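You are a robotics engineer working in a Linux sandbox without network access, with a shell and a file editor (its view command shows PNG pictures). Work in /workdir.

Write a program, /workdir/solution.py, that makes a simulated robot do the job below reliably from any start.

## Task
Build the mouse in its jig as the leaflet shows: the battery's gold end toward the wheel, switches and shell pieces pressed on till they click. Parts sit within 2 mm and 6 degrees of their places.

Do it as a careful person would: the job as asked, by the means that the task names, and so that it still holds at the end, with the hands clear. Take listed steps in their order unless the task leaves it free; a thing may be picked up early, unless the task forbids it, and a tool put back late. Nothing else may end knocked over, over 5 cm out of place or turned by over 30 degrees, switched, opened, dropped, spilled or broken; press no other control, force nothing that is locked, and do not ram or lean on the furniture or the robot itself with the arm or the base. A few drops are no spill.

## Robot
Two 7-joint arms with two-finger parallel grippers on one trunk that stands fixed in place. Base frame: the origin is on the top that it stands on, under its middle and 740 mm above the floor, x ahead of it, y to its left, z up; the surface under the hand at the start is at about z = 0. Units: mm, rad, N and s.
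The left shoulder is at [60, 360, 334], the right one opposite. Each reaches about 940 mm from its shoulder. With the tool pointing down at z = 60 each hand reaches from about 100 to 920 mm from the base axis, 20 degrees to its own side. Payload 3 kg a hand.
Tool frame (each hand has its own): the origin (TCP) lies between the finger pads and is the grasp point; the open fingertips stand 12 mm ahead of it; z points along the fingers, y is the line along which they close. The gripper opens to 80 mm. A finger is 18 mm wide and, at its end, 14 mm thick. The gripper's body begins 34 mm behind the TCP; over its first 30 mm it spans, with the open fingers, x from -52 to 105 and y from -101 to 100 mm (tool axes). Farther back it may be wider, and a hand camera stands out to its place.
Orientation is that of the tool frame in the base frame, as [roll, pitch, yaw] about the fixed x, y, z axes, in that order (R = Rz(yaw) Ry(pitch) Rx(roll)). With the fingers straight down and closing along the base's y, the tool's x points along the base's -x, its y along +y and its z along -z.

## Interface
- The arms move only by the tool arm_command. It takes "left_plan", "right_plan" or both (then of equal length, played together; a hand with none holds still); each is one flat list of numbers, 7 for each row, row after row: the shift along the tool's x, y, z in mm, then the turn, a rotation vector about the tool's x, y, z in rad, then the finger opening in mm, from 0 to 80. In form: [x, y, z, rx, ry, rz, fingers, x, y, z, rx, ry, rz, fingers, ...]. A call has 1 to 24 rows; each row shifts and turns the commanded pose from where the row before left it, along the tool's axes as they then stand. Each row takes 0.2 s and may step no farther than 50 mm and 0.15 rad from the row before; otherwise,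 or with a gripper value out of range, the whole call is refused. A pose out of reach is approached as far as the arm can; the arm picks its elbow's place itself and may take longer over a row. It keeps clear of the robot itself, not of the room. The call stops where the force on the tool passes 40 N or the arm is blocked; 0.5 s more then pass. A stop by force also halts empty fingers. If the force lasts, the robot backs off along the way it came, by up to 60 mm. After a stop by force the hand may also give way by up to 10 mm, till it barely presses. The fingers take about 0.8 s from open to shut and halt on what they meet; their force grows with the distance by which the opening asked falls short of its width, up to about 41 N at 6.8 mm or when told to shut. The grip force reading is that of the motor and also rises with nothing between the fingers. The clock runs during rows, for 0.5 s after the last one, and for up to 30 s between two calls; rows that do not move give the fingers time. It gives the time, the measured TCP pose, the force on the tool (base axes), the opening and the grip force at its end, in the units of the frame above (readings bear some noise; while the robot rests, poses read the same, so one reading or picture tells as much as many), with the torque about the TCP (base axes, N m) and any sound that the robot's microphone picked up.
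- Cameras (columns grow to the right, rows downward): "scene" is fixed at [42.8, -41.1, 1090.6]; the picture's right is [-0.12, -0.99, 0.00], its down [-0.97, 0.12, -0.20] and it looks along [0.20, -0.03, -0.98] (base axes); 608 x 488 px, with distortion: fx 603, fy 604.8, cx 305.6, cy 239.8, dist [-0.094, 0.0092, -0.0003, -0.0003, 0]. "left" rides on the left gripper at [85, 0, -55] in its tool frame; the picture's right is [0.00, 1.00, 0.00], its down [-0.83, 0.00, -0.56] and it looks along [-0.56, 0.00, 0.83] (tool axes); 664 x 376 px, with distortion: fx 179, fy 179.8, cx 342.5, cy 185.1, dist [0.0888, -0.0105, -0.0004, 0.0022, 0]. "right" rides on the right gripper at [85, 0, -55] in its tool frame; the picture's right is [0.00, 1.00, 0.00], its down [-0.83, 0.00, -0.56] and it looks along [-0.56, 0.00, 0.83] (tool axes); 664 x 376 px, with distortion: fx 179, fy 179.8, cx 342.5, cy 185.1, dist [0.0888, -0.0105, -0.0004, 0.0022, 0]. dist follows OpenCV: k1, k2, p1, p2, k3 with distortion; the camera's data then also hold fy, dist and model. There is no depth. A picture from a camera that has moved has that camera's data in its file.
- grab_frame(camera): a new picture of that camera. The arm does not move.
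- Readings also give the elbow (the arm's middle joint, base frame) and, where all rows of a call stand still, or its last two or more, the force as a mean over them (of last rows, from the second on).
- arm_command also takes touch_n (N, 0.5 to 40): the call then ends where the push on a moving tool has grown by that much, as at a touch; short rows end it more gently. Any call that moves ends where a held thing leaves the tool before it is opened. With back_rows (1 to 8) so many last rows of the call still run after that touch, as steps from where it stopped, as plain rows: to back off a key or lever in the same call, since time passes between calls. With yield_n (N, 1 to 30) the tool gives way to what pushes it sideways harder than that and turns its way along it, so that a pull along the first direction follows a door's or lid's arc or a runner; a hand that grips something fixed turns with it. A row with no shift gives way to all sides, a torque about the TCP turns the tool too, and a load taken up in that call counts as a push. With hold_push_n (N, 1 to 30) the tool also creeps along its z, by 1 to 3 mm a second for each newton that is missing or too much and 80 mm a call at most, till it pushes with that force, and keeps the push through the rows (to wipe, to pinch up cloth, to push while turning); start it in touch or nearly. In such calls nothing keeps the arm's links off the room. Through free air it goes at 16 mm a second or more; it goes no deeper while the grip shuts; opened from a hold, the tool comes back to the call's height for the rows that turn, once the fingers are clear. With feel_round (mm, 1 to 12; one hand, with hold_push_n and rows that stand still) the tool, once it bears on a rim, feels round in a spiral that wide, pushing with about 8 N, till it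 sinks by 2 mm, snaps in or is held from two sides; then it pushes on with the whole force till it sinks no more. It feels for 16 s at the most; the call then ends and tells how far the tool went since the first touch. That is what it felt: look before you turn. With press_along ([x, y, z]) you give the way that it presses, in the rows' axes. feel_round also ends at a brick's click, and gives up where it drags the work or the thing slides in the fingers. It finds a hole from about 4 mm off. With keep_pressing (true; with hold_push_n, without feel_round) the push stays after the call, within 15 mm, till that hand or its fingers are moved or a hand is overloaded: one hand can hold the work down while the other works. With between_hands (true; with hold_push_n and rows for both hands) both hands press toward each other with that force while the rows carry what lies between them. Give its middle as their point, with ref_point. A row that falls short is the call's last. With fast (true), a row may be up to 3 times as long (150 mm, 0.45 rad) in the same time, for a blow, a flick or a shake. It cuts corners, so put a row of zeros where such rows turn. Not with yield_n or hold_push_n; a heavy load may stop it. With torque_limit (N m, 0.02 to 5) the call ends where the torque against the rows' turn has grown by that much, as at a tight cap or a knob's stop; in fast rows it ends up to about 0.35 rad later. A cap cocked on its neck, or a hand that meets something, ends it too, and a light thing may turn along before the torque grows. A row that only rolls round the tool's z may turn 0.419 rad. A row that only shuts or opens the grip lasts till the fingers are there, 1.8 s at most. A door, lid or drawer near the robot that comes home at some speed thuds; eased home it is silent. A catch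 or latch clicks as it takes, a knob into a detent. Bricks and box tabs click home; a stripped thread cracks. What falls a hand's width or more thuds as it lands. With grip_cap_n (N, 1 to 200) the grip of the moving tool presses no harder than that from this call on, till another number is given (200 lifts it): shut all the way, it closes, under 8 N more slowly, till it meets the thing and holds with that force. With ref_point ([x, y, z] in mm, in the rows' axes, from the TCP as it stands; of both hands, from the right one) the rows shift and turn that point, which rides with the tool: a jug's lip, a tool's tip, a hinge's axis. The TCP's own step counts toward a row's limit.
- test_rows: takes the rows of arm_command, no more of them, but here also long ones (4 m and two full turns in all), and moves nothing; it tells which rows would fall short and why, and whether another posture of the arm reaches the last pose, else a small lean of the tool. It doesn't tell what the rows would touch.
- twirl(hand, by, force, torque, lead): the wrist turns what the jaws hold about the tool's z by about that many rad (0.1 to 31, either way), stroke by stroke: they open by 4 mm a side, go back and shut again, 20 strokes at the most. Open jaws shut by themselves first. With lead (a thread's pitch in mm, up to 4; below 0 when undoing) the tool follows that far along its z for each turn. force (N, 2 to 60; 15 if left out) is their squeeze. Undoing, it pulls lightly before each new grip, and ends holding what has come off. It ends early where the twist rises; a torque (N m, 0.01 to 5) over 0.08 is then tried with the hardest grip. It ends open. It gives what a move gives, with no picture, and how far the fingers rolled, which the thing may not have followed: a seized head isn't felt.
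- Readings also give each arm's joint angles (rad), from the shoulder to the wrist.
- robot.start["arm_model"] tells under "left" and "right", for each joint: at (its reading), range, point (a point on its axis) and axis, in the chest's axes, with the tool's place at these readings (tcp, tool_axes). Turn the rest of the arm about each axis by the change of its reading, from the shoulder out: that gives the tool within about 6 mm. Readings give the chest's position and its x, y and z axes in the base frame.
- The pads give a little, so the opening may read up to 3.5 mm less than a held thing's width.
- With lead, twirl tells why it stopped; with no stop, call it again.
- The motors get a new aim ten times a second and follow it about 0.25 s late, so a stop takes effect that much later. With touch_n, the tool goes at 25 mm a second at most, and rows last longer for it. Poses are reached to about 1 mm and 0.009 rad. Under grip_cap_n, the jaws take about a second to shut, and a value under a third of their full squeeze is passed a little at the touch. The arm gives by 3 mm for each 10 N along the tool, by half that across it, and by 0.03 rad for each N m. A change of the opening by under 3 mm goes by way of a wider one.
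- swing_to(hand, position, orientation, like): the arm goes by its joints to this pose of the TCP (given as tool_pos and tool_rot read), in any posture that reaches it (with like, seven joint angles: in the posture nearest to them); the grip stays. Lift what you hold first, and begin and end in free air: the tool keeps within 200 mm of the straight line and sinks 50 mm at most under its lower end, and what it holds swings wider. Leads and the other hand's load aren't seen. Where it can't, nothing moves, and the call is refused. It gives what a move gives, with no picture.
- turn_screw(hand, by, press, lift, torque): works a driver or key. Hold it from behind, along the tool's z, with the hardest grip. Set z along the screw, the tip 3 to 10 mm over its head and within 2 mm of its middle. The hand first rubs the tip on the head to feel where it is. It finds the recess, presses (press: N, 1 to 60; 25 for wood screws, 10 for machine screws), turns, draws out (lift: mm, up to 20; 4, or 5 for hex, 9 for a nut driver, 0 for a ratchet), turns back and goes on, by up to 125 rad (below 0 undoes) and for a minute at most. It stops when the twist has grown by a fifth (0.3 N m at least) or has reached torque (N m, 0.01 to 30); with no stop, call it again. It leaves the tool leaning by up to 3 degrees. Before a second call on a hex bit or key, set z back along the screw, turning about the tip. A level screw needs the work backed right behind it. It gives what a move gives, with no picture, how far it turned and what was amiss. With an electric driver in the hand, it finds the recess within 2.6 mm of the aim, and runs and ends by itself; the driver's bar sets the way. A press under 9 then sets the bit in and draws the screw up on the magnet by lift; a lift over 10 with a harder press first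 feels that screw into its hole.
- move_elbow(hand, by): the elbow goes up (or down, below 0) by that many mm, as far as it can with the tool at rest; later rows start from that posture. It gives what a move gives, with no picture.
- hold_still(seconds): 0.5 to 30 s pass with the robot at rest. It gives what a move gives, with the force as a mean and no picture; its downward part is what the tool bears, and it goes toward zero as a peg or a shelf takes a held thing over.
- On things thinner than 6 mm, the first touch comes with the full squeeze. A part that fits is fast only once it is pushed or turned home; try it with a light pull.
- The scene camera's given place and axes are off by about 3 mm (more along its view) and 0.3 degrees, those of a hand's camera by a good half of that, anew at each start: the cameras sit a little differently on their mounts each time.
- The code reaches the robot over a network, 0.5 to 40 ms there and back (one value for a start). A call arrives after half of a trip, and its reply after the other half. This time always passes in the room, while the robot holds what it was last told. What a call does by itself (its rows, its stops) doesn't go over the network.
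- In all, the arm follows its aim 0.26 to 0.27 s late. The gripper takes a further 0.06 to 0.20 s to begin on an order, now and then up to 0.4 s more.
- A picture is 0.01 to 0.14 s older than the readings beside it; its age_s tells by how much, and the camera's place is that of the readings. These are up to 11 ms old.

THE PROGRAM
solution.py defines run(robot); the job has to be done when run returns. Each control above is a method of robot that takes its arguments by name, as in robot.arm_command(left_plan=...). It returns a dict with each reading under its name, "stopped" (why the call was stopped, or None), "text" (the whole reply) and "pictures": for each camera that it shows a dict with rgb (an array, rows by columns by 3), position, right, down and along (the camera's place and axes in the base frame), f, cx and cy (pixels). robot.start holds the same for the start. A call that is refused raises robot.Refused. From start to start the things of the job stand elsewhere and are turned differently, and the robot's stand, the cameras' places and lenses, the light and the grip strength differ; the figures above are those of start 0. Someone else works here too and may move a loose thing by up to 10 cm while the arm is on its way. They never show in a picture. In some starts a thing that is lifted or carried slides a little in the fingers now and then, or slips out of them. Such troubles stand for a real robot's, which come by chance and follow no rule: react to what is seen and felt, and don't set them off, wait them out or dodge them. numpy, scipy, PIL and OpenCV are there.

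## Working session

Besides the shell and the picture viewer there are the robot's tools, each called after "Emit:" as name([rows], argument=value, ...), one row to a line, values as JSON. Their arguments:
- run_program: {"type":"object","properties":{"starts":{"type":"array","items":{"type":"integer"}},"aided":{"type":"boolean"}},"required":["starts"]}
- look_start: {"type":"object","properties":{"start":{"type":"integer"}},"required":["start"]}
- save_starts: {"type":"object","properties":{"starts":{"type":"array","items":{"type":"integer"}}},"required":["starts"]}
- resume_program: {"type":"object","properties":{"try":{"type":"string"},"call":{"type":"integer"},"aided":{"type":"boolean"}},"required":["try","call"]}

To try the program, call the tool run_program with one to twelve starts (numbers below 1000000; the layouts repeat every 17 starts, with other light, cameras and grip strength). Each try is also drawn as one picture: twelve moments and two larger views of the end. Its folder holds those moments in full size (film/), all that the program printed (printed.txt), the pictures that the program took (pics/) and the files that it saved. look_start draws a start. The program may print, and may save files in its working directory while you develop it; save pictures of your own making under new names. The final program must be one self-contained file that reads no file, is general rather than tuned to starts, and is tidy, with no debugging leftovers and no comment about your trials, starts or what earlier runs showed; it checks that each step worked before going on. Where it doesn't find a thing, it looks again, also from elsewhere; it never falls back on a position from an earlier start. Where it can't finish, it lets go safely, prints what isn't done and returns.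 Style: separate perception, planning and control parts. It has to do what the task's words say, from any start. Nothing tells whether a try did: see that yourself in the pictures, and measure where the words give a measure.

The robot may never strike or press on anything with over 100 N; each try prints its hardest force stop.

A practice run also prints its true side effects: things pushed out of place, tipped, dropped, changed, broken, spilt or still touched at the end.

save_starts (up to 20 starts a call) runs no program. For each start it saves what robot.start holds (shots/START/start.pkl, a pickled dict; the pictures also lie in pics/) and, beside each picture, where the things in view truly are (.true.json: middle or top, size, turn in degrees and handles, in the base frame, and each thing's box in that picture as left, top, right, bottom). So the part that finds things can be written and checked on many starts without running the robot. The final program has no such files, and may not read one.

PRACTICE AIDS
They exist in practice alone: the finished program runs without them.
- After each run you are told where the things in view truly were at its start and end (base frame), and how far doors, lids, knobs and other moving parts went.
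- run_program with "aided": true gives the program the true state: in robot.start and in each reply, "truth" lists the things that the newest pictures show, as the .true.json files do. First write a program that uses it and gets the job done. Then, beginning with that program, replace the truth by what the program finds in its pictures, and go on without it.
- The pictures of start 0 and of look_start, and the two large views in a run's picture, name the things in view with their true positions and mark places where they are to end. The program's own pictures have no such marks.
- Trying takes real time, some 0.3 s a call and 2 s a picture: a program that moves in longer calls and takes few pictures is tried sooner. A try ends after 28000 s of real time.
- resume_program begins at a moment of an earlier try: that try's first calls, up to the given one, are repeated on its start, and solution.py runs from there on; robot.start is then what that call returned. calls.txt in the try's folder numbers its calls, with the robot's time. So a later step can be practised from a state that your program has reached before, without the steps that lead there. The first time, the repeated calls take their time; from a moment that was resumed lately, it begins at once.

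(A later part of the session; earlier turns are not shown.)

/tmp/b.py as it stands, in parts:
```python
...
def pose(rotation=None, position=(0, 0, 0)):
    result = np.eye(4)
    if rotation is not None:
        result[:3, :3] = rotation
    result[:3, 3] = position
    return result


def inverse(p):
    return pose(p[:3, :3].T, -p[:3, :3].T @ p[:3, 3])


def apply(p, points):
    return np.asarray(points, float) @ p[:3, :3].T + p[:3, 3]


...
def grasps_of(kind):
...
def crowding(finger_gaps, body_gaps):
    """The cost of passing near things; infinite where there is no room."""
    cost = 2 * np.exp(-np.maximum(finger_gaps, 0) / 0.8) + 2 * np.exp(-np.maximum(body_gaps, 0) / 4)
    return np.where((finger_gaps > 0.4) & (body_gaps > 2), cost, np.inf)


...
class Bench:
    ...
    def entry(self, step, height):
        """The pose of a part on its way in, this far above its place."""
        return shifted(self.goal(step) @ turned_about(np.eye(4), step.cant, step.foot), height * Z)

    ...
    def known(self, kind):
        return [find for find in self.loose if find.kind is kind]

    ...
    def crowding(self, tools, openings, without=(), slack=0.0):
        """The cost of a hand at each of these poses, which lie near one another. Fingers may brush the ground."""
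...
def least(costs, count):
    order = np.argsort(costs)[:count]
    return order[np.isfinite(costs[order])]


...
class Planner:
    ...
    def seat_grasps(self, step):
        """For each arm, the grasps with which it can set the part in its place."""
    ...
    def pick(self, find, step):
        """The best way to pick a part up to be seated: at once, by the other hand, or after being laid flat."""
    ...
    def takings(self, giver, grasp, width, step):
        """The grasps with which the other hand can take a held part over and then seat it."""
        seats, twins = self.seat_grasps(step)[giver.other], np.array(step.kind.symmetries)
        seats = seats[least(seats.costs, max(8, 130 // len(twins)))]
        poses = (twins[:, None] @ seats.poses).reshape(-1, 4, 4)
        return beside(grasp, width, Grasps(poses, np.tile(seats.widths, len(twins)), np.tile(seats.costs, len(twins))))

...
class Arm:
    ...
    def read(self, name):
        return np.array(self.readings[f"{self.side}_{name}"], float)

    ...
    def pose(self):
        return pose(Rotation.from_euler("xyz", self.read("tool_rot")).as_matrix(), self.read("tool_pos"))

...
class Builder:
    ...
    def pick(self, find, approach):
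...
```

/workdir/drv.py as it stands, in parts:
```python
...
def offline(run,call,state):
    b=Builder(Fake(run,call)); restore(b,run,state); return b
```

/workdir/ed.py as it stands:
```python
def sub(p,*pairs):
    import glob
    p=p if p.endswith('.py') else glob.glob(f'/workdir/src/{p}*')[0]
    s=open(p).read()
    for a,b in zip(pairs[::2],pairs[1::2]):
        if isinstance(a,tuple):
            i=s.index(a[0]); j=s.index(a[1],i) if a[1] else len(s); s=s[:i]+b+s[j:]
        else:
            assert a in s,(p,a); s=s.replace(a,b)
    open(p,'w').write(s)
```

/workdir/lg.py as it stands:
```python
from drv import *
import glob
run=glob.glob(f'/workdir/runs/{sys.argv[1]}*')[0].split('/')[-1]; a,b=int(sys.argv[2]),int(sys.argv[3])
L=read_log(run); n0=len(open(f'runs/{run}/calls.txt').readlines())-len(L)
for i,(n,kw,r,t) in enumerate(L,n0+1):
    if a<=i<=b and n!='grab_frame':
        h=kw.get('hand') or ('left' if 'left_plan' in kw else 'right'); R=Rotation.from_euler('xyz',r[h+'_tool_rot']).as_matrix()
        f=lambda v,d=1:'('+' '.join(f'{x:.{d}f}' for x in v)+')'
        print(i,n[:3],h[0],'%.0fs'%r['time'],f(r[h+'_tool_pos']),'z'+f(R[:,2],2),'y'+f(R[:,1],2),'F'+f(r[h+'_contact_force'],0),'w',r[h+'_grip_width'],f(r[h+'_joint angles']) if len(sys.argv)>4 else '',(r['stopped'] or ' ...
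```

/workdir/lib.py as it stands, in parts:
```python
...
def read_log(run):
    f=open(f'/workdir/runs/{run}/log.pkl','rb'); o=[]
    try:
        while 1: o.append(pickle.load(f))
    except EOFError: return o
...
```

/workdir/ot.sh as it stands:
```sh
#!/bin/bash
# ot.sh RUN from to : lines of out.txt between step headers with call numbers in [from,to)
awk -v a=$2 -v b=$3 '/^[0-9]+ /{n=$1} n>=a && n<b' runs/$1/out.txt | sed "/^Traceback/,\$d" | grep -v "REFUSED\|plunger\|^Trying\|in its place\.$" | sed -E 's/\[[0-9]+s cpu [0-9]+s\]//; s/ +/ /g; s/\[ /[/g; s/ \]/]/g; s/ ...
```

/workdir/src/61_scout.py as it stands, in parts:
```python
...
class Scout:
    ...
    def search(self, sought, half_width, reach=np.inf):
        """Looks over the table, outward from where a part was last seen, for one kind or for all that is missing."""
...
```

View /workdir/v/b.jpg

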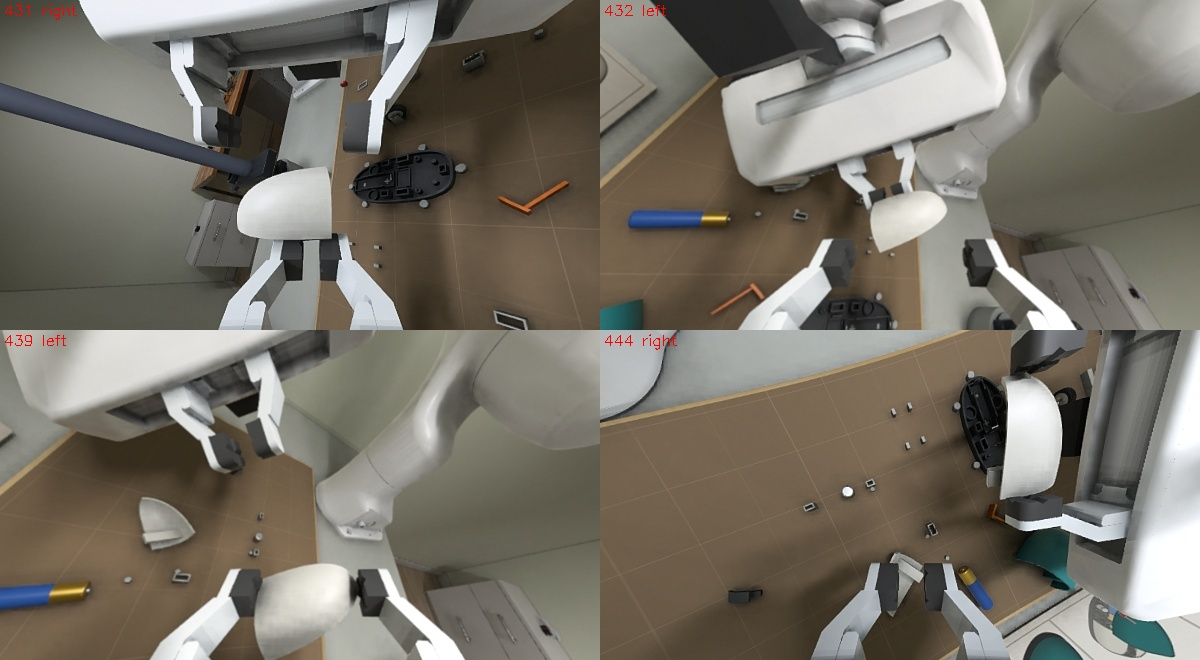

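```bash
cd /workdir && cat > t42.py <<'EOF'
from drv import *
for c,si in ((473,10),(549,11)):
    b=offline('045_start156',c,c); step=STEPS[si]; k=step.kind
    g=grasps_of(k); S=b.planner.seat_grasps(step)
    best=np.minimum(*[S[a].costs for a in b.arms])
    tools=b.bench.entry(step,step.drop)@g.poses
    alike=b.bench.known(k)
    c1=b.bench.crowding(tools,g.widths+RELEASE,alike); c2=b.bench.crowding(tools,g.widths-SQUEEZE,alike,-step.margin); c3=b.bench.crowding(tools,g.widths-SQUEEZE,alike,0)
    rows=[]
    for i in np.flatnonzero((g.widths>50)&np.isfinite(c1))[::2]:
        x,y,z=apply(inverse(g.poses[i]),k.shape.skin).T
        P=[np.c_[x,z][(s*y>g.widths[i]/2-0.8)] for s in (-1,1)]
        rows.append((min(best[i:i+2]),g.costs[i],c1[i],c2[i],c3[i],g.widths[i],g.poses[i][:3,3].round(1),g.poses[i][:3,2].round(2),[(p.min(0).round(1),p.max(0).round(1)) for p in P]))
    rows.sort(key=lambda r:r[0])
    print(len(rows))
    for r in rows[:24]: print(np.round(r[:6],1),*r[6:8],*[f'x{a[0]}..{b_[0]} z{a[1]}..{b_[1]}' for a,b_ in r[8]])
EOF
python t42.py
```

```text
51
[ 1.4  0.9  0.   0.2  0.  55.1] [-19.4  31.2  22.3] [ 0.25 -0.06 -0.97] x2.1..5.9 z8.9..15.8 x-5.6..2.9 z-6.0..13.7
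[ 1.4  0.6  0.1  0.5  0.1 56. ] [-20.5  32.2  21.3] [ 0.46 -0.19 -0.87] x-6.8..3.6 z-1.1..14.1 x-1.5..3.1 z8.0..14.0
[ 1.5  1.   0.3  inf  0.2 55.1] [-13.8  29.9  22.2] [ 0.25 -0.06 -0.97] x-3.4..0.4 z7.3..14.2 x-11.1..-2.6 z-7.6..12.1
[ 1.6  0.8  0.6  inf  0.9 55.1] [-11.6  29.3  21. ] [ 0.  0. -1.] x-2.3..0.0 z5.8..13.0 x-10.0..-6.7 z-7.9..13.0
[ 1.6  0.8  0.   0.6  0.1 56. ] [-23.3  33.4  20.8] [ 0.24 -0.1  -0.97] x-9.3..-2.8 z-2.5..14.5 x-6.5..-3.5 z7.6..14.5
[ 1.6  0.8  0.   0.5  0.1 56. ] [-16.1  30.4  24.1] [ 0.46 -0.19 -0.87] x-1.3..9.1 z-1.1..14.1 x4.0..8.6 z8.0..14.0
[ 1.7  0.9  0.1  0.4  0.1 56. ] [-24.9  34.   18.6] [ 0.46 -0.19 -0.87] x-12.3..-1.9 z-1.1..14.1 x-7.0..-2.4 z8.0..14.0
[ 1.7  0.7  0.   0.8  0.1 56. ] [-21.1  32.5  22.6] [ 0.  0. -1.] x-6.2..-4.0 z-3.1..14.6 x-6.0..-4.6 z7.4..14.6
[ 1.7  1.1  0.   0.3  0.  55.1] [-14.2  30.   23.7] [ 0.25 -0.06 -0.97] x-3.4..0.4 z8.9..15.8 x-11.1..-2.6 z-6.0..13.7
[ 1.8  0.7  0.1  0.7  0.1 55.1] [-17.   30.6  22.6] [ 0.  0. -1.] x3.2..5.5 z7.4..14.6 x-4.5..-1.2 z-6.3..14.6
[ 2.   1.2  0.   0.3  0.  55.1] [-21.6  31.8  21.3] [ 0.49 -0.12 -0.87] x0.5..5.9 z10.5..16.6 x-6.4..6.9 z-4.7..12.5
[ 2.   0.7  0.   1.   0.1 56. ] [-18.7  31.5  23.7] [-0.24  0.1  -0.97] x-7.1..-2.6 z-2.8..14.7 x-6.9..-5.4 z7.4..14.6
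[ 2.2  1.   0.1  0.4  0.1 56. ] [-25.9  34.5  15.9] [ 0.65 -0.27 -0.71] x1.5..7.4 z8.4..13.2 x1.1..14.9 z1.0..13.4
[ 2.2  1.1  0.3  inf  0.3 55.1] [-16.2  30.4  22.7] [ 0.49 -0.12 -0.87] x-5.0..0.4 z8.9..15.0 x-11.9..1.4 z-6.3..10.9
[ 2.2  1.5  0.   0.3  0.  55.1] [-17.   30.6  24.1] [ 0.49 -0.12 -0.87] x-5.0..0.4 z10.5..16.6 x-11.9..1.4 z-4.7..12.5
[ 2.4  0.8  0.1  1.1  0.2 56. ] [-16.   30.4  24.1] [-0.46  0.19 -0.87] x-8.3..0.4 z-1.7..14.5 x-8.1..-4.9 z7.5..14.2
[ 2.4  0.6  0.1  1.2  0.2 56. ] [-16.7  30.7  22.7] [-0.46  0.19 -0.87] x-8.3..0.4 z-3.3..12.9 x-8.1..-4.9 z5.9..12.6
[ 2.5  0.5  0.   1.2  0.2 56. ] [-21.3  32.5  18.7] [ 0.65 -0.27 -0.71] x-4.0..1.9 z6.8..11.6 x-4.4..9.4 z-0.6..11.8
[ 2.6  0.5  0.2  1.3  0.4 56. ] [-18.6  31.4  19.2] [-0.46  0.19 -0.87] x-8.3..0.4 z-7.3..8.9 x-8.1..-4.9 z1.9..8.6
[ 2.7  0.7  0.   1.2  0.2 56. ] [-17.7  31.1  22.5] [ 0.65 -0.27 -0.71] x-9.5..-3.6 z6.8..11.6 x-9.9..3.9 z-0.6..11.8
[ 2.8  0.8  0.1  0.9  0.2 56. ] [-13.4  29.3  23.7] [-0.65  0.27 -0.71] x-9.3..3.1 z0.2..14.0 x-9.1..-4.3 z7.7..13.6
[ 3.1  0.5  0.4  1.2  0.5 56. ] [-17.   30.8  19.7] [-0.65  0.27 -0.71] x-9.3..3.1 z-5.4..8.4 x-9.1..-4.3 z2.1..8.0
[ 3.7  2.2  0.2  0.6  0.2 55.1] [-19.8  31.3  23.7] [ 0.69 -0.17 -0.71] x-6.5..-0.1 z12.0..16.9 x-12.2..4.8 z-2.5..11.2
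[ 5.7  0.8  1.3  2.1  1.3 55.1] [-11.6  29.3  22.6] [-0.84  0.21 -0.5 ] x-8.4..8.8 z2.7..16.0 x-12.5..-6.4 z3.7..9.1
48
[ 1.3  0.9  0.   0.2  0.  55.1] [19.4 31.2 22.3] [-0.25 -0.06 -0.97] x-5.6..2.9 z-6.0..13.7 x2.3..5.9 z8.9..15.8
[ 1.4  0.6  0.   0.4  0.1 56. ] [20.5 32.2 21.3] [-0.46 -0.19 -0.87] x-3.6..6.1 z-0.5..14.1 x-3.0..1.5 z8.0..14.0
[ 1.5  0.8  0.   0.6  0.1 56. ] [23.3 33.4 20.8] [-0.24 -0.1  -0.97] x2.8..8.8 z-1.7..14.5 x3.6..6.5 z7.6..14.5
[ 1.6  0.7  0.1  0.7  0.1 55.1] [17.  30.6 22.6] [ 0.  0. -1.] x-4.5..-1.2 z-6.3..14.6 x3.2..5.5 z7.4..14.6
[ 1.6  0.8  0.   0.4  0.1 56. ] [16.1 30.4 24.1] [-0.46 -0.19 -0.87] x-9.1..0.6 z-0.5..14.1 x-8.5..-4.0 z8.0..14.0
[ 1.6  1.2  0.   0.3  0.  55.1] [14.2 30.  23.7] [-0.25 -0.06 -0.97] x-11.1..-2.6 z-6.0..13.7 x-3.2..0.4 z8.9..15.8
[ 1.7  0.8  0.   0.8  0.1 56. ] [21.1 32.5 22.6] [ 0.  0. -1.] x4.0..6.2 z-2.2..14.6 x4.8..6.0 z7.4..14.6
[ 1.7  0.9  0.   0.4  0.1 56. ] [24.9 34.  18.6] [-0.46 -0.19 -0.87] x1.9..11.6 z-0.5..14.1 x2.5..7.0 z8.0..14.0
[ 1.9  1.2  0.   0.2  0.  55.1] [21.6 31.8 21.3] [-0.49 -0.12 -0.87] x-6.4..6.9 z-4.7..12.5 x0.8..5.9 z10.5..16.6
[ 2.   0.9  0.   0.3  0.1 56. ] [18.7 31.5 23.7] [-0.65 -0.27 -0.71] x-9.9..3.0 z1.4..13.4 x-9.3..-3.6 z8.4..13.2
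[ 2.1  0.7  0.   1.   0.1 56. ] [18.7 31.5 23.7] [ 0.24  0.1  -0.97] x2.6..7.1 z-1.9..14.7 x5.4..6.9 z7.4..14.4
[ 2.2  1.5  0.   0.2  0.  55.1] [17.  30.6 24.1] [-0.49 -0.12 -0.87] x-11.9..1.4 z-4.7..12.5 x-4.7..0.4 z10.5..16.6
[ 2.5  0.4  0.   1.2  0.2 56. ] [21.3 32.5 18.7] [-0.65 -0.27 -0.71] x-4.4..8.5 z-0.2..11.8 x-3.8..1.9 z6.8..11.6
[ 2.6  0.8  1.   2.   1.1 56. ] [16.  30.4 24.1] [ 0.46  0.19 -0.87] x-0.2..8.3 z-0.7..14.5 x4.9..8.1 z7.5..14.1
[ 2.9  0.8  0.1  1.2  0.2 56. ] [24.9 34.  14.8] [-0.65 -0.27 -0.71] x1.1..14.0 z-0.2..11.8 x1.7..7.4 z6.8..11.6
[ 3.3  0.5  0.5  1.6  0.7 56. ] [18.6 31.4 19.2] [ 0.46  0.19 -0.87] x-8.1..-4.9 z1.9..8.5 x-8.3..0.2 z-6.3..8.9
[ 3.6  2.2  0.1  0.5  0.1 55.1] [19.8 31.3 23.7] [-0.69 -0.17 -0.71] x-12.2..4.8 z-2.5..11.2 x-6.2..-0.1 z12.0..16.9
[ 4.4  0.6  1.   1.8  1.1 56. ] [14.4 29.7 22.5] [ 0.65  0.27 -0.71] x-9.1..-4.3 z6.1..11.8 x-9.3..2.7 z-0.5..12.4
[ inf  0.5  0.1  inf  0.6 56. ] [20.  32.  18.3] [ 0.24  0.1  -0.97] x2.6..7.1 z-7.5..9.1 x5.4..6.9 z1.8..8.8
[ inf  0.6  0.1  inf  0.3 56. ] [19.  31.6 22.2] [ 0.24  0.1  -0.97] x2.6..7.1 z-3.5..13.1 x5.4..6.9 z5.8..12.8
[ inf  0.5  0.8  inf  inf 56. ] [13.7 29.4 22.3] [ 0.24  0.1  -0.97] x-2.9..1.6 z-1.9..14.7 x-0.1..1.4 z7.4..14.4
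[ inf  0.5  0.3  inf  inf 56. ] [21.1 32.5 17. ] [ 0.  0. -1.] x4.0..6.2 z-7.8..9.0 x4.8..6.0 z1.8..9.0
[ inf  0.4  0.6  inf  inf 56. ] [16.  30.4 21. ] [ 0.  0. -1.] x-1.5..0.7 z-3.8..13.0 x-0.7..0.5 z5.8..13.0
[ inf  0.6  1.   inf  inf 56. ] [11.  28.3 21. ] [ 0.  0. -1.] x-7.0..-4.8 z-3.8..13.0 x-6.2..-5.0 z5.8..13.0
```

```bash
cd /workdir && cp -r src src_bak46 && cat > e.py <<'EOF'
from ed import sub
sub('15',
'''    """A point between the pads, the span between them, a cost, and how far from straight above the fingers may come."""
''','''    """A point between the pads, the span between them, a cost, and how far from straight above the fingers may come.

    `wedging` is the cost of each millimetre by which the part narrows toward the hand, as that squeezes it out.
    """
''',
'''    swing: float = np.pi
''','''    swing: float = np.pi
    wedging: float = 0.0
''','0, 1.35)','0, 1.35, 2.2)','0.2, 1.35)','0.2, 1.35, 2.2)')
sub('42','for point, span, cost, swing in map','for point, span, cost, swing, wedging in map',
'''            found += [(pose(axes, point''','''            price += wedging * (width - np.ptp(y * ((np.abs(x) < 7) & (z < TIP - 5))))
            found += [(pose(axes, point''')
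EOF
python e.py; python t42.py | cut -c1-150 | awk 'NR<12 || (NR>25 && NR<37)'
cat > t43.py <<'EOF'
from drv import *
import glob,re
from multiprocessing import Pool
def job(a):
    run,c,si=a
    b=offline(run,c,c); step=STEPS[si]; k=step.kind
    if not b.bench.known(k): return ''
    f=b.bench.known(k)[-1]; t0=time.time(); p=b.planner.pick(f,step)
    if not p: return f'{run} {si} none'
    g=inverse(f.pose)@p.path[-1]; T=b.planner.takings(p.arm,g,p.width,step); s=f'{run} {si} {time.time()-t0:.0f}s pick {p.cost:.1f} w{p.width:.0f} {g[:3,3].round(1)} {g[:3,2].round(1)}'
    for i in least(T.costs,2):
        x,y,z=apply(inverse(T.poses[i]),k.shape.skin).T
        s+=f' | {T.costs[i]:.1f} rim {max(z[q*y>T.widths[i]/2-0.8].max() for q in (-1,1)):.1f} {T.poses[i][:3,2].round(1)}'
    return s
J=[]
for r in sorted(glob.glob('runs/045*')+glob.glob('runs/042*')):
    for si,n in ((10,'left button'),(11,'right button')):
        m=re.search(r'^(\d+) '+n,open(r+'/out.txt').read(),re.M)
        if m: J.append((r[5:],int(m[1]),si))
with Pool(8) as P:
    for s in P.map(job,J): print(s)
EOF
nproc; time python t43.py
```

```text
51
[ 3.5  1.4  0.2  1.3  0.4 56. ] [-18.6  31.4  19.2] [-0.46  0.19 -0.87] x-8.3..0.4 z-7.3..8.9 x-8.1..-4.9 z1.9..8.6
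[ 3.9  3.7  0.6  inf  0.9 55.1] [-11.6  29.3  21. ] [ 0.  0. -1.] x-2.3..0.0 z5.8..13.0 x-10.0..-6.7 z-7.9..13.0
[ 4.   1.4  0.4  1.2  0.5 56. ] [-17.   30.8  19.7] [-0.65  0.27 -0.71] x-9.3..3.1 z-5.4..8.4 x-9.1..-4.3 z2.1..8.0
[ 4.1  2.3  0.1  1.2  0.2 56. ] [-16.7  30.7  22.7] [-0.46  0.19 -0.87] x-8.3..0.4 z-3.3..12.9 x-8.1..-4.9 z5.9..12.6
[ 4.1  3.   0.1  0.7  0.1 55.1] [-17.   30.6  22.6] [ 0.  0. -1.] x3.2..5.5 z7.4..14.6 x-4.5..-1.2 z-6.3..14.6
[ 4.2  3.4  0.   0.6  0.1 56. ] [-23.3  33.4  20.8] [ 0.24 -0.1  -0.97] x-9.3..-2.8 z-2.5..14.5 x-6.5..-3.5 z7.6..14.5
[ 4.2  2.2  0.   1.2  0.2 56. ] [-21.3  32.5  18.7] [ 0.65 -0.27 -0.71] x-4.0..1.9 z6.8..11.6 x-4.4..9.4 z-0.6..11.8
[ 4.3  3.3  0.   0.8  0.1 56. ] [-21.1  32.5  22.6] [ 0.  0. -1.] x-6.2..-4.0 z-3.1..14.6 x-6.0..-4.6 z7.4..14.6
[ 4.4  2.4  0.   1.2  0.2 56. ] [-17.7  31.1  22.5] [ 0.65 -0.27 -0.71] x-9.5..-3.6 z6.8..11.6 x-9.9..3.9 z-0.6..11.8
[ 4.6  3.3  0.   1.   0.1 56. ] [-18.7  31.5  23.7] [-0.24  0.1  -0.97] x-7.1..-2.6 z-2.8..14.7 x-6.9..-5.4 z7.4..14.6
48
[ 3.9  3.   0.1  0.7  0.1 55.1] [17.  30.6 22.6] [ 0.  0. -1.] x-4.5..-1.2 z-6.3..14.6 x3.2..5.5 z7.4..14.6
[ 4.   1.2  0.5  1.6  0.7 56. ] [18.6 31.4 19.2] [ 0.46  0.19 -0.87] x-8.1..-4.9 z1.9..8.5 x-8.3..0.2 z-6.3..8.9
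[ 4.1  3.4  0.   0.6  0.1 56. ] [23.3 33.4 20.8] [-0.24 -0.1  -0.97] x2.8..8.8 z-1.7..14.5 x3.6..6.5 z7.6..14.5
[ 4.2  2.2  0.   1.2  0.2 56. ] [21.3 32.5 18.7] [-0.65 -0.27 -0.71] x-4.4..8.5 z-0.2..11.8 x-3.8..1.9 z6.8..11.6
[ 4.3  3.3  0.   0.8  0.1 56. ] [21.1 32.5 22.6] [ 0.  0. -1.] x4.0..6.2 z-2.2..14.6 x4.8..6.0 z7.4..14.6
[ 4.7  3.8  0.   0.4  0.1 56. ] [20.5 32.2 21.3] [-0.46 -0.19 -0.87] x-3.6..6.1 z-0.5..14.1 x-3.0..1.5 z8.0..14.0
[ 4.7  3.3  0.   1.   0.1 56. ] [18.7 31.5 23.7] [ 0.24  0.1  -0.97] x2.6..7.1 z-1.9..14.7 x5.4..6.9 z7.4..14.4
[ 4.9  4.1  0.   0.4  0.1 56. ] [16.1 30.4 24.1] [-0.46 -0.19 -0.87] x-9.1..0.6 z-0.5..14.1 x-8.5..-4.0 z8.0..14.0
[ 5.1  4.6  0.   0.2  0.  55.1] [19.4 31.2 22.3] [-0.25 -0.06 -0.97] x-5.6..2.9 z-6.0..13.7 x2.3..5.9 z8.9..15.8
[ 5.3  3.4  1.   2.   1.1 56. ] [16.  30.4 24.1] [ 0.46  0.19 -0.87] x-0.2..8.3 z-0.7..14.5 x4.9..8.1 z7.5..14.1
2
042_start134 10 13s pick 7.0 w10 [-9.7 13.2  7.2] [-0.9  0.1  0.3] | 5.8 rim 14.5 [ 0.2 -0.1 -1. ] | 5.8 rim 14.6 [ 0.  0. -1.]
042_start134 11 14s pick 6.9 w10 [13.9 13.1 -2.1] [0.7 0.1 0.7] | 4.7 rim 14.5 [-0.2 -0.1 -1. ] | 4.7 rim 12.9 [ 0.5  0.2 -0.9]
042_start135 10 12s pick 6.9 w10 [-9.7 13.2  7.1] [-0.9  0.1  0.3] | 5.8 rim 14.6 [ 0.  0. -1.] | 5.9 rim 14.5 [ 0.2 -0.1 -1. ]
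042_start135 11 13s pick 6.9 w10 [15.6 13.1 -3.3] [0.5 0.1 0.9] | 4.2 rim 14.5 [-0.2 -0.1 -1. ] | 4.3 rim 14.5 [-0.2 -0.1 -1. ]
042_start136 10 13s pick 6.6 w55 [-12.8  30.7  12.9] [-1.   0.1 -0.1]
042_start136 11 none
042_start137 10 12s pick 6.5 w10 [-13.9  13.1  -2.1] [-0.7  0.1  0.7] | 4.2 rim 8.4 [-0.7  0.3 -0.7] | 4.5 rim 14.5 [ 0.2 -0.1 -1. ]
042_start137 11 12s pick 6.9 w10 [12.7 13.1 -0.4] [0.9 0.1 0.5] | 4.9 rim 14.5 [-0.2 -0.1 -1. ] | 5.0 rim 14.5 [-0.2 -0.1 -1. ]
042_start138 10 8s pick 6.4 w10 [-13.9  13.1  -2.1] [-0.7  0.1  0.7] | 4.0 rim 8.4 [-0.7  0.3 -0.7] | 4.3 rim 14.5 [ 0.2 -0.1 -1. ]
042_start138 11 6s pick 6.9 w10 [12.7 13.2 -0.5] [0.9 0.1 0.5] | 4.7 rim 14.5 [-0.2 -0.1 -1. ] | 4.7 rim 14.5 [-0.2 -0.1 -1. ]
042_start144 10 6s pick 6.8 w10 [-9.4 13.3  8.2] [-1.   0.1  0.2] | 5.5 rim 14.6 [ 0.  0. -1.] | 5.6 rim 14.5 [ 0.2 -0.1 -1. ]
042_start144 11 9s pick 7.0 w10 [13.9 13.1 -2.1] [0.7 0.1 0.7] | 4.5 rim 14.5 [-0.2 -0.1 -1. ] | 4.6 rim 14.5 [-0.2 -0.1 -1. ]
042_start149 10 7s pick 6.7 w10 [-13.9  13.1  -2.1] [-0.7  0.1  0.7] | 4.5 rim 14.5 [ 0.2 -0.1 -1. ] | 4.5 rim 14.6 [ 0.  0. -1.]
042_start149 11 none
045_start155 10 8s pick 6.8 w10 [-9.9 13.1  6.6] [-0.9  0.1  0.4] | 6.1 rim 14.5 [ 0.2 -0.1 -1. ] | 6.3 rim 14.6 [ 0.  0. -1.]
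045_start156 10 6s pick 10.1 w37 [-7.6 20.5 18. ] [-0.9  0.2  0.5] | 4.5 rim 11.8 [ 0.7 -0.3 -0.7] | 4.7 rim 11.8 [ 0.7 -0.3 -0.7]
045_start156 11 none
045_start157 10 7s pick 6.6 w10 [-13.9  13.1  -2.1] [-0.7  0.1  0.7] | 4.4 rim 14.5 [ 0.2 -0.1 -1. ] | 4.5 rim 14.6 [ 0.  0. -1.]
045_start157 11 8s pick 8.1 w10 [29.1 14.7 -2.2] [-1. -0.  0.] | 4.2 rim 14.6 [ 0.  0. -1.] | 4.8 rim 14.6 [ 0.  0. -1.]
045_start158 10 8s pick 7.0 w56 [-17.1  32.4  20.2] [-0.6  0.1 -0.8]
045_start158 11 9s pick 7.3 w10 [13.9 13.1 -2.1] [0.7 0.1 0.7] | 4.5 rim 14.5 [-0.2 -0.1 -1. ] | 4.6 rim 14.5 [-0.2 -0.1 -1. ]
045_start159 10 7s pick 6.8 w10 [-9.8 13.2  7.1] [-0.9  0.1  0.3] | 5.8 rim 14.6 [ 0.  0. -1.] | 5.8 rim 14.5 [ 0.2 -0.1 -1. ]
045_start159 11 8s pick 6.7 w10 [ 9.8 13.1  7. ] [0.9 0.1 0.3] | 5.9 rim 14.6 [ 0.  0. -1.] | 5.9 rim 14.5 [-0.2 -0.1 -1. ]
045_start160 10 6s pick 6.6 w10 [-13.9  13.1  -2.1] [-0.7  0.1  0.7] | 4.4 rim 14.5 [ 0.2 -0.1 -1. ] | 4.4 rim 14.5 [ 0.2 -0.1 -1. ]
045_start160 11 6s pick 6.7 w10 [ 9.7 13.2  7.1] [0.9 0.1 0.3] | 5.6 rim 14.6 [ 0.  0. -1.] | 5.7 rim 14.5 [-0.2 -0.1 -1. ]
045_start161 10 4s pick 6.8 w10 [-9.5 13.2  8.1] [-1.   0.1  0.2] | 5.6 rim 14.6 [ 0.  0. -1.] | 5.8 rim 14.5 [ 0.2 -0.1 -1. ]
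045_start161 11 5s pick 7.0 w10 [13.9 13.1 -2.1] [0.7 0.1 0.7] | 4.5 rim 14.5 [-0.2 -0.1 -1. ] | 4.6 rim 14.5 [-0.2 -0.1 -1. ]
045_start162 10 4s pick 6.5 w10 [-13.9  13.1  -2.1] [-0.7  0.1  0.7] | 4.1 rim 8.4 [-0.7  0.3 -0.7] | 4.4 rim 14.5 [ 0.2 -0.1 -1. ]
045_start162 11 3s pick 7.0 w10 [13.9 13.1 -2.1] [0.7 0.1 0.7] | 4.5 rim 14.5 [-0.2 -0.1 -1. ] | 4.6 rim 14.5 [-0.2 -0.1 -1. ]
real	0m32.423s
user	0m55.115s
sys	0m5.592s
```

```bash
cd /workdir && cat > t44.py <<'EOF'
from drv import *
import glob
for r in sorted(glob.glob('runs/046*')+glob.glob('runs/045*')+glob.glob('runs/041*')+glob.glob('runs/038_start108')):
    run=r[5:]
    try: L=read_log(run)
    except Exception: continue
    n0=len(open(f'runs/{run}/calls.txt').readlines())-len(L)
    op={'left':80,'right':80}; ep={}
    for i,(n,kw,rep,t) in enumerate(L,n0+1):
        if 'left_grip_width' not in rep: continue
        for h in op:
            if h+'_plan' in kw: op[h]=kw[h+'_plan'][-1]
            w=rep[h+'_grip_width']; own=kw.get('hand')==h or h+'_plan' in kw
            if h not in ep and op[h]==0 and 52<w<55: ep[h]=[(i,rep['time'],w,own,rep[h+'_gripper_force'])]
            elif h in ep:
                ep[h].append((i,rep['time'],w,own,rep[h+'_gripper_force']))
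                if op[h]>0 or w<50:
                    e=ep.pop(h); ws=[a[2] for a in e]
                    ch=[f"{a[1]-e[0][1]:.0f}s:{a[2]}{'*' if a[3] else ''}" for a,b in zip(e[1:],e) if abs(a[2]-b[2])>0.05]
                    print(run,h[0],e[0][0],'F',e[0][4],ws[0],' '.join(ch),'LOST' if op[h]==0 else '')
EOF
python t44.py | cut -c1-150
```

```text
038_start108 r 545 F 23.1 54.1 1s:54.0 2s:54.1 50s:58.9* 
038_start108 l 622 F 24.0 54.3 9s:29.8* LOST
038_start108 l 692 F 23.0 53.9 47s:58.6* 
038_start108 r 756 F 23.2 54.2 42s:52.8* 132s:58.1* 
038_start108 l 849 F 23.2 54.8 9s:60.0* 
041_start109 r 783 F 21.8 54.2 48s:59.2* 
041_start109 l 864 F 21.9 54.3 23s:53.5* 26s:0.2* LOST
041_start109 r 901 F 21.9 52.9 1s:0.0* LOST
041_start109 r 920 F 22.1 52.6 1s:0.1* LOST
041_start109 r 940 F 21.8 53.0 1s:0.0* LOST
041_start109 r 958 F 21.3 52.4 1s:64.3* 
041_start109 r 977 F 22.4 52.5 1s:63.7* 
041_start109 r 995 F 22.2 53.6 36s:53.5* 44s:58.4* 
041_start109 r 1052 F 21.5 54.9 24s:60.0* 
041_start111 r 637 F 22.1 54.1 27s:26.6* LOST
041_start111 r 672 F 22.7 53.6 28s:53.3 46s:58.6* 
041_start111 r 727 F 22.3 53.2 31s:21.6* LOST
041_start111 l 786 F 22.5 54.2 12s:53.8* 61s:59.1* 
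041_start111 r 870 F 23.2 54.1 51s:59.3* 
041_start111 r 928 F 23.1 54.9 43s:60.2* 
041_start119 l 575 F 22.4 53.9 48s:59.2* 
041_start119 l 679 F 22.6 53.3 44s:58.4* 
041_start119 r 733 F 22.2 54.8 2s:55.1* 35s:54.9 36s:54.8 38s:55.1 40s:60.0* 
041_start119 r 818 F 22.2 54.9 1s:60.2* 
041_start125 r 500 F 21.2 54.6 38s:59.4* 
041_start125 l 572 F 21.3 53.8 16s:54.2 40s:58.8* 
041_start125 r 621 F 20.9 54.9 44s:60.2* 
045_start155 r 629 F 24.1 52.6 7s:29.1* LOST
045_start155 r 652 F 21.7 53.4 1s:36.3* LOST
045_start155 r 672 F 24.5 53.0 44s:58.1* 
045_start155 r 724 F 25.4 53.9 67s:36.1* LOST
045_start155 r 787 F 23.7 53.5 2s:18.8* LOST
045_start155 l 850 F 21.4 53.1 1s:30.0* LOST
045_start155 l 870 F 22.2 53.6 21s:53.5* 24s:53.6 31s:53.8* 43s:58.4* 
045_start156 l 508 F 22.4 53.3 43s:58.2* 
045_start156 l 603 F 22.9 53.1 35s:58.4* 
045_start156 l 652 F 22.1 54.9 4s:55.1* 15s:55.0* 36s:54.8* 36s:55.0* 38s:59.8* 
045_start157 l 612 F 23.1 53.4 45s:58.4* 
045_start157 l 690 F 25.5 53.6 10s:22.7* LOST
045_start157 l 742 F 22.8 53.3 56s:58.3* 
045_start157 l 809 F 20.5 54.4 52s:53.2* 68s:52.5* 93s:52.2* 121s:57.4* 
045_start157 l 895 F 23.8 54.8 7s:55.0 10s:54.8* 11s:54.9* 27s:55.0* 33s:60.2* 
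045_start158 r 636 F 24.0 53.4 49s:30.3* LOST
045_start158 r 677 F 23.9 53.1 2s:52.8* 8s:31.5* LOST
045_start158 l 726 F 23.4 53.3 26s:53.5 39s:58.5* 
045_start158 r 781 F 22.6 54.7 3s:54.1* 78s:59.1* 
045_start159 r 601 F 26.8 53.4 23s:52.8 41s:57.9* 
045_start159 l 677 F 26.5 53.1 35s:58.2* 
045_start159 r 727 F 26.8 54.7 25s:55.1* 28s:54.8* 29s:54.9* 37s:60.0* 
045_start160 r 660 F 25.8 53.1 24s:52.8 39s:57.6* 
045_start160 l 741 F 25.7 54.2 43s:59.3* 
045_start160 r 809 F 25.3 54.9 1s:54.8* 11s:59.5* 
045_start161 r 564 F 22.4 54.5 43s:59.6* 
045_start161 l 641 F 23.1 53.5 38s:58.5* 
045_start161 l 692 F 22.7 54.9 43s:60.3* 
045_start162 r 530 F 20.1 53.4 39s:58.6* 
045_start162 r 607 F 20.8 54.1 58s:53.9* 131s:59.0* 
045_start162 l 700 F 22.3 53.0 48s:57.5* 
045_start162 r 752 F 19.7 54.8 37s:60.2* 
046_start163 l 159 F 21.3 54.2 27s:54.1 33s:53.9* 43s:58.7* 
046_start163 l 231 F 21.8 54.3 9s:30.5* LOST
046_start163 r 291 F 21.5 53.4 34s:40.2* LOST
046_start163 r 356 F 21.2 54.4 23s:19.1* LOST
046_start163 l 436 F 22.0 54.4 17s:39.6* LOST
046_start163 r 488 F 21.9 54.2 37s:53.4* 44s:58.1* 
046_start163 l 561 F 21.5 54.4 12s:21.5* LOST
046_start164 r 156 F 22.0 54.4 10s:54.3* 51s:59.3* 
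046_start164 l 229 F 23.1 54.2 46s:59.0* 
046_start164 r 299 F 22.7 54.1 38s:54.0* 47s:58.9* 
046_start165 l 168 F 22.6 54.2 30s:53.9* 50s:59.3* 
046_start165 r 239 F 22.5 54.4 43s:59.6* 
046_start165 r 308 F 22.9 54.1 41s:35.4* LOST
046_start165 r 350 F 22.2 52.9 2s:22.9* LOST
046_start165 l 371 F 21.7 52.9 11s:52.8 42s:17.5* LOST
046_start165 l 432 F 21.1 54.2 10s:53.8* 41s:36.6* LOST
046_start166 l 198 F 20.2 54.3 12s:54.2* 48s:59.4* 
046_start166 l 269 F 19.7 54.3 49s:59.4* 
046_start166 l 339 F 20.6 54.2 50s:59.1* 
046_start167 l 175 F 22.6 54.1 23s:36.1* LOST
046_start167 r 283 F 22.6 54.0 35s:52.8* 47s:52.6 81s:57.6* 
046_start167 r 374 F 22.9 54.2 13s:53.8* 28s:30.3* LOST
046_start167 r 460 F 22.6 54.0 44s:53.7* 45s:58.9* 
046_start167 r 544 F 22.4 54.1 49s:59.5* 
046_start168 r 146 F 23.6 54.2 49s:59.1* 
046_start168 r 217 F 23.3 54.6 6s:54.4 41s:59.3* 
046_start168 r 290 F 22.1 54.2 35s:54.0* 44s:59.4* 
046_start169 l 176 F 23.3 54.2 12s:29.8* LOST
046_start169 r 225 F 23.8 54.1 21s:53.9* 39s:58.9* 
046_start169 r 296 F 24.1 54.6 35s:54.3* 44s:59.4* 
046_start169 r 367 F 24.3 54.3 37s:30.4* LOST
046_start169 r 431 F 24.0 54.0 43s:58.9* 
046_start170 l 167 F 23.4 54.0 47s:59.1* 
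046_start170 l 262 F 24.6 54.0 38s:30.3* LOST
046_start170 r 301 F 22.2 53.5 41s:58.2* 
046_start170 r 354 F 23.8 54.2 7s:53.9 43s:59.3* 
046_start170 l 427 F 23.9 54.2 44s:59.2* 
```

```bash
cd /workdir && python lg.py 046_start165 316 328 j | cut -c1-210; echo; python lg.py 046_start167 510 517 j | cut -c1-210; for s in 164 167 168 169; do echo "== $s"; ./ot.sh 046_start$s 100 640 | awk '/^[0-9]+ nose/{f=1} f{print}' | grep -v "held 1\|board" | cut -c1-140 | grep -B5 -A3 '^!!'; done
```

```text
317 arm l 530s (338.4 -38.8 235.0) z(-0.39 -0.85 -0.35) y(0.90 -0.43 0.06) F(1 -0 -0) w 13.8 (0.5 0.0 0.1 2.5 1.5 1.2 -2.6)  
318 swi l 535s (379.6 470.5 470.0) z(-0.00 -0.00 -1.00) y(0.00 1.00 -0.00) F(0 0 -0) w 13.8 (-0.3 -0.7 -0.0 2.4 -0.0 1.5 -0.3)  
319 swi r 536s (326.6 -132.4 148.5) z(-0.62 0.68 -0.39) y(0.78 0.57 -0.24) F(1 -0 0) w 54.1 (0.2 0.2 0.0 2.6 1.0 1.4 0.6)  
320 swi l 540s (173.8 0.1 195.0) z(0.58 0.34 -0.74) y(-0.72 -0.21 -0.67) F(-0 -1 1) w 13.8 (1.1 -0.1 0.4 2.6 -0.7 1.1 -2.4)  
321 arm l 541s (179.8 -8.5 194.1) z(0.64 0.33 -0.69) y(-0.72 -0.04 -0.69) F(1 -0 -0) w 13.8 (1.1 -0.0 0.4 2.5 -0.8 1.2 -2.5)  
322 swi r 544s (380.0 -470.1 470.1) z(-0.00 -0.00 -1.00) y(0.00 1.00 -0.00) F(0 -1 -1) w 54.1 (-0.3 -0.7 -0.0 2.4 -0.0 1.5 -0.3)  
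323 swi l 550s (363.0 -2.0 79.8) z(-0.34 -0.15 -0.93) y(-0.50 0.87 0.04) F(-0 1 0) w 13.8 (0.8 0.3 0.0 2.4 0.6 0.7 0.8)  
326 swi l 553s (379.6 470.2 469.9) z(0.00 -0.00 -1.00) y(-0.00 1.00 -0.00) F(1 -0 0) w 13.8 (-0.3 -0.7 -0.0 2.4 -0.0 1.5 -0.3)  
327 swi r 555s (425.9 -314.9 294.4) z(-0.47 0.25 -0.85) y(0.29 0.95 0.12) F(-0 1 -6) w 35.4 (-0.1 -0.2 0.1 2.4 0.3 1.5 0.2) : the held thing left the tool; the commanded pose thud
328 swi r 557s (380.1 -470.3 470.3) z(-0.00 0.00 -1.00) y(-0.00 1.00 0.00) F(-1 0 0) w 0.0 (-0.3 -0.7 -0.0 2.4 -0.0 1.5 -0.3)  

510 arm l 903s (342.8 -26.4 110.1) z(-0.00 0.00 -1.00) y(1.00 -0.02 -0.00) F(-0 0 -0) w 9.0 (0.9 0.2 0.1 2.5 -0.0 0.5 -0.6)  
512 swi l 906s (322.4 -21.8 97.4) z(-0.63 -0.08 -0.77) y(-0.16 0.99 0.03) F(1 -0 -1) w 9.0 (0.8 0.4 -0.1 2.2 0.6 1.1 0.5)  
513 swi l 907s (290.5 45.6 137.6) z(-0.90 -0.12 -0.42) y(-0.34 0.79 0.51) F(-1 -0 1) w 9.0 (0.6 0.4 0.0 2.2 0.7 1.5 0.9)  
514 swi r 910s (252.7 -149.0 203.4) z(0.36 -0.79 -0.49) y(-0.59 0.21 -0.78) F(-1 -1 -0) w 68.7 (1.1 -0.1 0.1 2.6 -0.6 1.5 0.7)  
515 arm r 914s (192.5 74.1 186.2) z(0.78 -0.23 -0.58) y(-0.55 0.18 -0.81) F(-1 0 -0) w 68.7 (0.5 0.4 1.1 2.3 -1.2 1.5 1.1)  
516 swi r 916s (249.5 -101.5 215.9) z(0.61 -0.64 -0.46) y(-0.46 0.18 -0.87) F(1 1 0) w 68.7 (0.3 -0.2 1.1 2.6 -0.7 1.4 0.8)  
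517 swi r 919s (379.5 -470.5 469.9) z(-0.00 -0.00 -1.00) y(0.00 1.00 -0.00) F(0 1 0) w 68.7 (-0.3 -0.7 -0.0 2.4 -0.0 1.5 -0.3)  
== 164
 again 0.6 0.1 cost 21.1
 grasp left [1.02 0.64 0.33] [-0.2 -0.2 -0.1] width 23.7 of 24.5 [0.7 0.1 -0.1] 1.2
 laid 387 [360. -25. 24.] [0.49 0.49 0.33] [0.1 -0. 0.2] [0.38 0.93 0.05]
 examined 398 [360. -25. 24.] 97 2 False ('nose strip', ([367.8, -30.2, 17.2]), 0.77)
 again 0.13 0.16 cost 19.4
!! 403 it is no longer where it was seen 
403 nose strip [662s cpu 100s 370M]
 review 411 [0.23 0.42 0.33] [0. 0. 0.3] 0.81
 again 0.65 0.15 cost 19.8
== 167
577 nose strip [1027s cpu 154s 397M]
 again 0.07 0.11 cost 5.1
!! 583 it is no longer where it was seen 
583 nose strip [1039s cpu 156s 397M]
 review 591 [-3.82 -1.81 0.09] [-0. 0. -7.9] 0.88
 again 0.46 0.21 cost 5.2
--
 DROPPED
604 nose strip [1071s cpu 159s 397M]
 examined 611 [356. -141. 17.] 148 2 False ('nose strip', ([357.4, -140.3, 15.5]), 0.92)
 again 0.69 0.09 cost 6.8
 grasp left [-0.42 -2.56 6.44] [-0.8 -0. -0.3] width 8.7 of 24.5 [-2.2 -0.9 13.] 0
!! 620 the fingers missed it 
620 nose strip [1097s cpu 162s 397M]
 review 628 [3.53 3.91 0.32] [0. -0. -2.] 0.89
 again 0.61 0.25 cost 6.8
== 168
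 grasp left [0.23 0.05 0.6] [0.2 0.3 0.1] width 23.8 of 24.5 [-0.1 0.5 0.1] 1.2
 laid 382 [340. -95. 19.] [0.22 -0.5 0.3] [0.1 -0.1 0.1] [-0.75 0.66 0.04]
 examined 395 [340. -95. 19.] 124 3 True ('nose strip', ([339. , -97.4, 16.1]), 0.57)
 again 0.95 0.11 cost 21.1
 grasp left [0.11 -0. 0.14] [0.1 0.1 -0.] width 24.2 of 24.5 [-0.2 0.6 -0.1] 1.2
!! 405 it slipped out of the fingers 
405 nose strip [726s cpu 133s 400M]
 examined 415 [358. -122. 17.] 145 2 False ('nose strip', ([357. , -122.8, 15.4]), 0.78)
 again 0.35 0.15 cost 4.8
--
 grasp left [-0.08 -0.11 -0.22] [0.1 0.1 -0.1] width 23.9 of 24.5 [-0.1 -0.8 -0.4] 0
 DROPPED
513 nose strip [1008s cpu 232s 400M]
 examined 520 [341. -92. 17.] 135 2 False ('nose strip', ([341. , -91.4, 15.5]), 0.8)
 again 0.24 0.15 cost 3.9
!! 524 it is no longer where it was seen 
524 nose strip [1027s cpu 235s 400M]
 review 532 [0.27 0.06 -0.09] [0. 0. -0.9] 0.76
 again 0.51 0.1 cost 4.2
--
 grasp left [-0.16 -0.01 -0.01] [0.1 0.2 -0.2] width 8.4 of 9.4 [0.3 0.1 0.2] 1.2
 DROPPED
567 nose strip [1091s cpu 242s 400M]
 examined 574 [328. -197. 17.] 132 2 False ('nose strip', ([327.8, -198.8, 15.4]), 0.75)
 again 0.25 0.16 cost 3.9
!! 578 it is no longer where it was seen 
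578 nose strip [1112s cpu 246s 400M]
 review 586 [0.19 -0.14 0.27] [0. 0. 0.] 0.77
 again 0.38 0.09 cost 4.2
== 169
 DROPPED
578 nose strip [1144s cpu 239s 473M]
 examined 585 [314. -156. 17.] 108 2 False ('nose strip', ([312.1, -155.4, 15.8]), 1.0)
 again 0.77 0.13 cost 0.9
 grasp left [-0.24 -0.11 -0.07] [-0.1 0. -0.1] width 9.8 of 10.9 [0.1 0.3 1.] 0
!! 595 it slipped out of the fingers 
595 nose strip [1181s cpu 250s 473M]
 examined 605 [346. -59. 17.] 92 2 False ('weight', ([347.1, -59.7, 18.7]), 1.07)
 again 0.72 0.09 cost 1.0
```

```bash
cd /workdir && sed -i 's/0), 0, 1.35, 2.2)/0), -2.5, 1.35, 3.5)/; s/0), 0.2, 1.35, 2.2)/0), -2, 1.35, 3.5)/' src/15_parts.py && grep -n "1.35" src/15_parts.py && time python t43.py
```

```text
149:             Hold((side * 16, 30.5, 13), (side * -21, 51, 0), -2.5, 1.35, 3.5),
150:             Hold((side * 17, 30.5, 13), (side * -13, 53, 0), -2, 1.35, 3.5)]
042_start134 10 11s pick 5.8 w10 [-10.4  13.2   0.7] [-0.9  0.1  0.3] | 3.3 rim 14.5 [ 0.2 -0.1 -1. ] | 3.5 rim 14.5 [ 0.2 -0.1 -1. ]
042_start134 11 13s pick 4.8 w10 [13.9 13.1 -2.1] [0.7 0.1 0.7] | 3.2 rim 12.9 [ 0.5  0.2 -0.9] | 3.4 rim 11.8 [-0.7 -0.3 -0.7]
042_start135 10 11s pick 5.6 w10 [-11.3  13.2  -1.3] [-0.9  0.1  0.5] | 2.1 rim 8.9 [-0.5  0.2 -0.9] | 3.2 rim 12.9 [-0.5  0.2 -0.9]
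042_start135 11 11s pick 4.9 w10 [14.8 13.1 -4.7] [0.5 0.1 0.9] | 2.8 rim 12.9 [ 0.5  0.2 -0.9] | 3.4 rim 11.8 [-0.7 -0.3 -0.7]
042_start136 10 12s pick 4.3 w55 [-12.8  30.7  12.9] [-1.   0.1 -0.1]
042_start136 11 none
042_start137 10 11s pick 4.5 w10 [-13.9  13.1  -2.1] [-0.7  0.1  0.7] | 2.2 rim 8.4 [-0.7  0.3 -0.7] | 3.0 rim 12.9 [-0.5  0.2 -0.9]
042_start137 11 11s pick 5.3 w10 [13.9 13.1 -2.1] [0.7 0.1 0.7] | 3.1 rim 12.9 [ 0.5  0.2 -0.9] | 3.2 rim 11.8 [-0.7 -0.3 -0.7]
042_start138 10 8s pick 4.4 w10 [-13.9  13.1  -2.1] [-0.7  0.1  0.7] | 2.0 rim 8.4 [-0.7  0.3 -0.7] | 3.0 rim 12.9 [-0.5  0.2 -0.9]
042_start138 11 6s pick 5.6 w10 [12.7 13.2 -0.5] [0.9 0.1 0.5] | 3.7 rim 14.5 [-0.2 -0.1 -1. ] | 3.8 rim 14.5 [-0.2 -0.1 -1. ]
042_start144 10 6s pick 5.5 w10 [-13.9  13.1  -2.1] [-0.7  0.1  0.7] | 3.1 rim 12.9 [-0.5  0.2 -0.9] | 3.2 rim 11.8 [ 0.7 -0.3 -0.7]
042_start144 11 9s pick 4.9 w10 [13.9 13.1 -2.1] [0.7 0.1 0.7] | 3.1 rim 12.9 [ 0.5  0.2 -0.9] | 3.2 rim 11.8 [-0.7 -0.3 -0.7]
042_start149 10 7s pick 4.7 w10 [-13.9  13.1  -2.1] [-0.7  0.1  0.7] | 3.1 rim 12.9 [-0.5  0.2 -0.9] | 3.3 rim 11.8 [ 0.7 -0.3 -0.7]
042_start149 11 none
045_start155 10 7s pick 5.0 w56 [-10.8  29.4   8.7] [-0.9  0.3 -0.3]
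045_start156 10 5s pick 8.9 w37 [-7.6 20.5 18. ] [-0.9  0.2  0.5] | 3.0 rim 11.8 [ 0.7 -0.3 -0.7] | 3.2 rim 11.8 [ 0.7 -0.3 -0.7]
045_start156 11 none
045_start157 10 7s pick 4.6 w10 [-13.9  13.1  -2.1] [-0.7  0.1  0.7] | 2.6 rim 8.4 [-0.7  0.3 -0.7] | 3.1 rim 12.9 [-0.5  0.2 -0.9]
045_start157 11 7s pick 7.3 w10 [29.1 14.7 -2.2] [-1. -0.  0.] | 3.3 rim 14.6 [ 0.  0. -1.] | 3.9 rim 14.7 [ 0.2  0.1 -1. ]
045_start158 10 6s pick 3.0 w56 [-17.1  32.4  20.2] [-0.6  0.1 -0.8]
045_start158 11 9s pick 5.2 w10 [13.9 13.1 -2.1] [0.7 0.1 0.7] | 3.1 rim 12.9 [ 0.5  0.2 -0.9] | 3.2 rim 11.8 [-0.7 -0.3 -0.7]
045_start159 10 7s pick 5.0 w10 [-13.9  13.1  -2.1] [-0.7  0.1  0.7] | 2.6 rim 8.4 [-0.7  0.3 -0.7] | 3.1 rim 12.9 [-0.5  0.2 -0.9]
045_start159 11 8s pick 4.8 w10 [13.9 13.1 -2.1] [0.7 0.1 0.7] | 3.1 rim 12.9 [ 0.5  0.2 -0.9] | 3.2 rim 11.8 [-0.7 -0.3 -0.7]
045_start160 10 6s pick 4.6 w10 [-13.9  13.1  -2.1] [-0.7  0.1  0.7] | 2.6 rim 8.4 [-0.7  0.3 -0.7] | 3.1 rim 12.9 [-0.5  0.2 -0.9]
045_start160 11 7s pick 4.8 w10 [13.9 13.1 -2.1] [0.7 0.1 0.7] | 3.1 rim 12.9 [ 0.5  0.2 -0.9] | 3.2 rim 11.8 [-0.7 -0.3 -0.7]
045_start161 10 5s pick 5.4 w10 [-13.9  13.1  -2.1] [-0.7  0.1  0.7] | 3.1 rim 12.9 [-0.5  0.2 -0.9] | 3.2 rim 11.8 [ 0.7 -0.3 -0.7]
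045_start161 11 5s pick 4.9 w10 [13.9 13.1 -2.1] [0.7 0.1 0.7] | 3.1 rim 12.9 [ 0.5  0.2 -0.9] | 3.2 rim 11.8 [-0.7 -0.3 -0.7]
045_start162 10 4s pick 4.5 w10 [-13.9  13.1  -2.1] [-0.7  0.1  0.7] | 2.1 rim 8.4 [-0.7  0.3 -0.7] | 3.0 rim 12.9 [-0.5  0.2 -0.9]
045_start162 11 4s pick 4.9 w10 [13.9 13.1 -2.1] [0.7 0.1 0.7] | 3.1 rim 12.9 [ 0.5  0.2 -0.9] | 3.2 rim 11.8 [-0.7 -0.3 -0.7]
real	0m30.733s
user	0m55.149s
sys	0m4.292s
```

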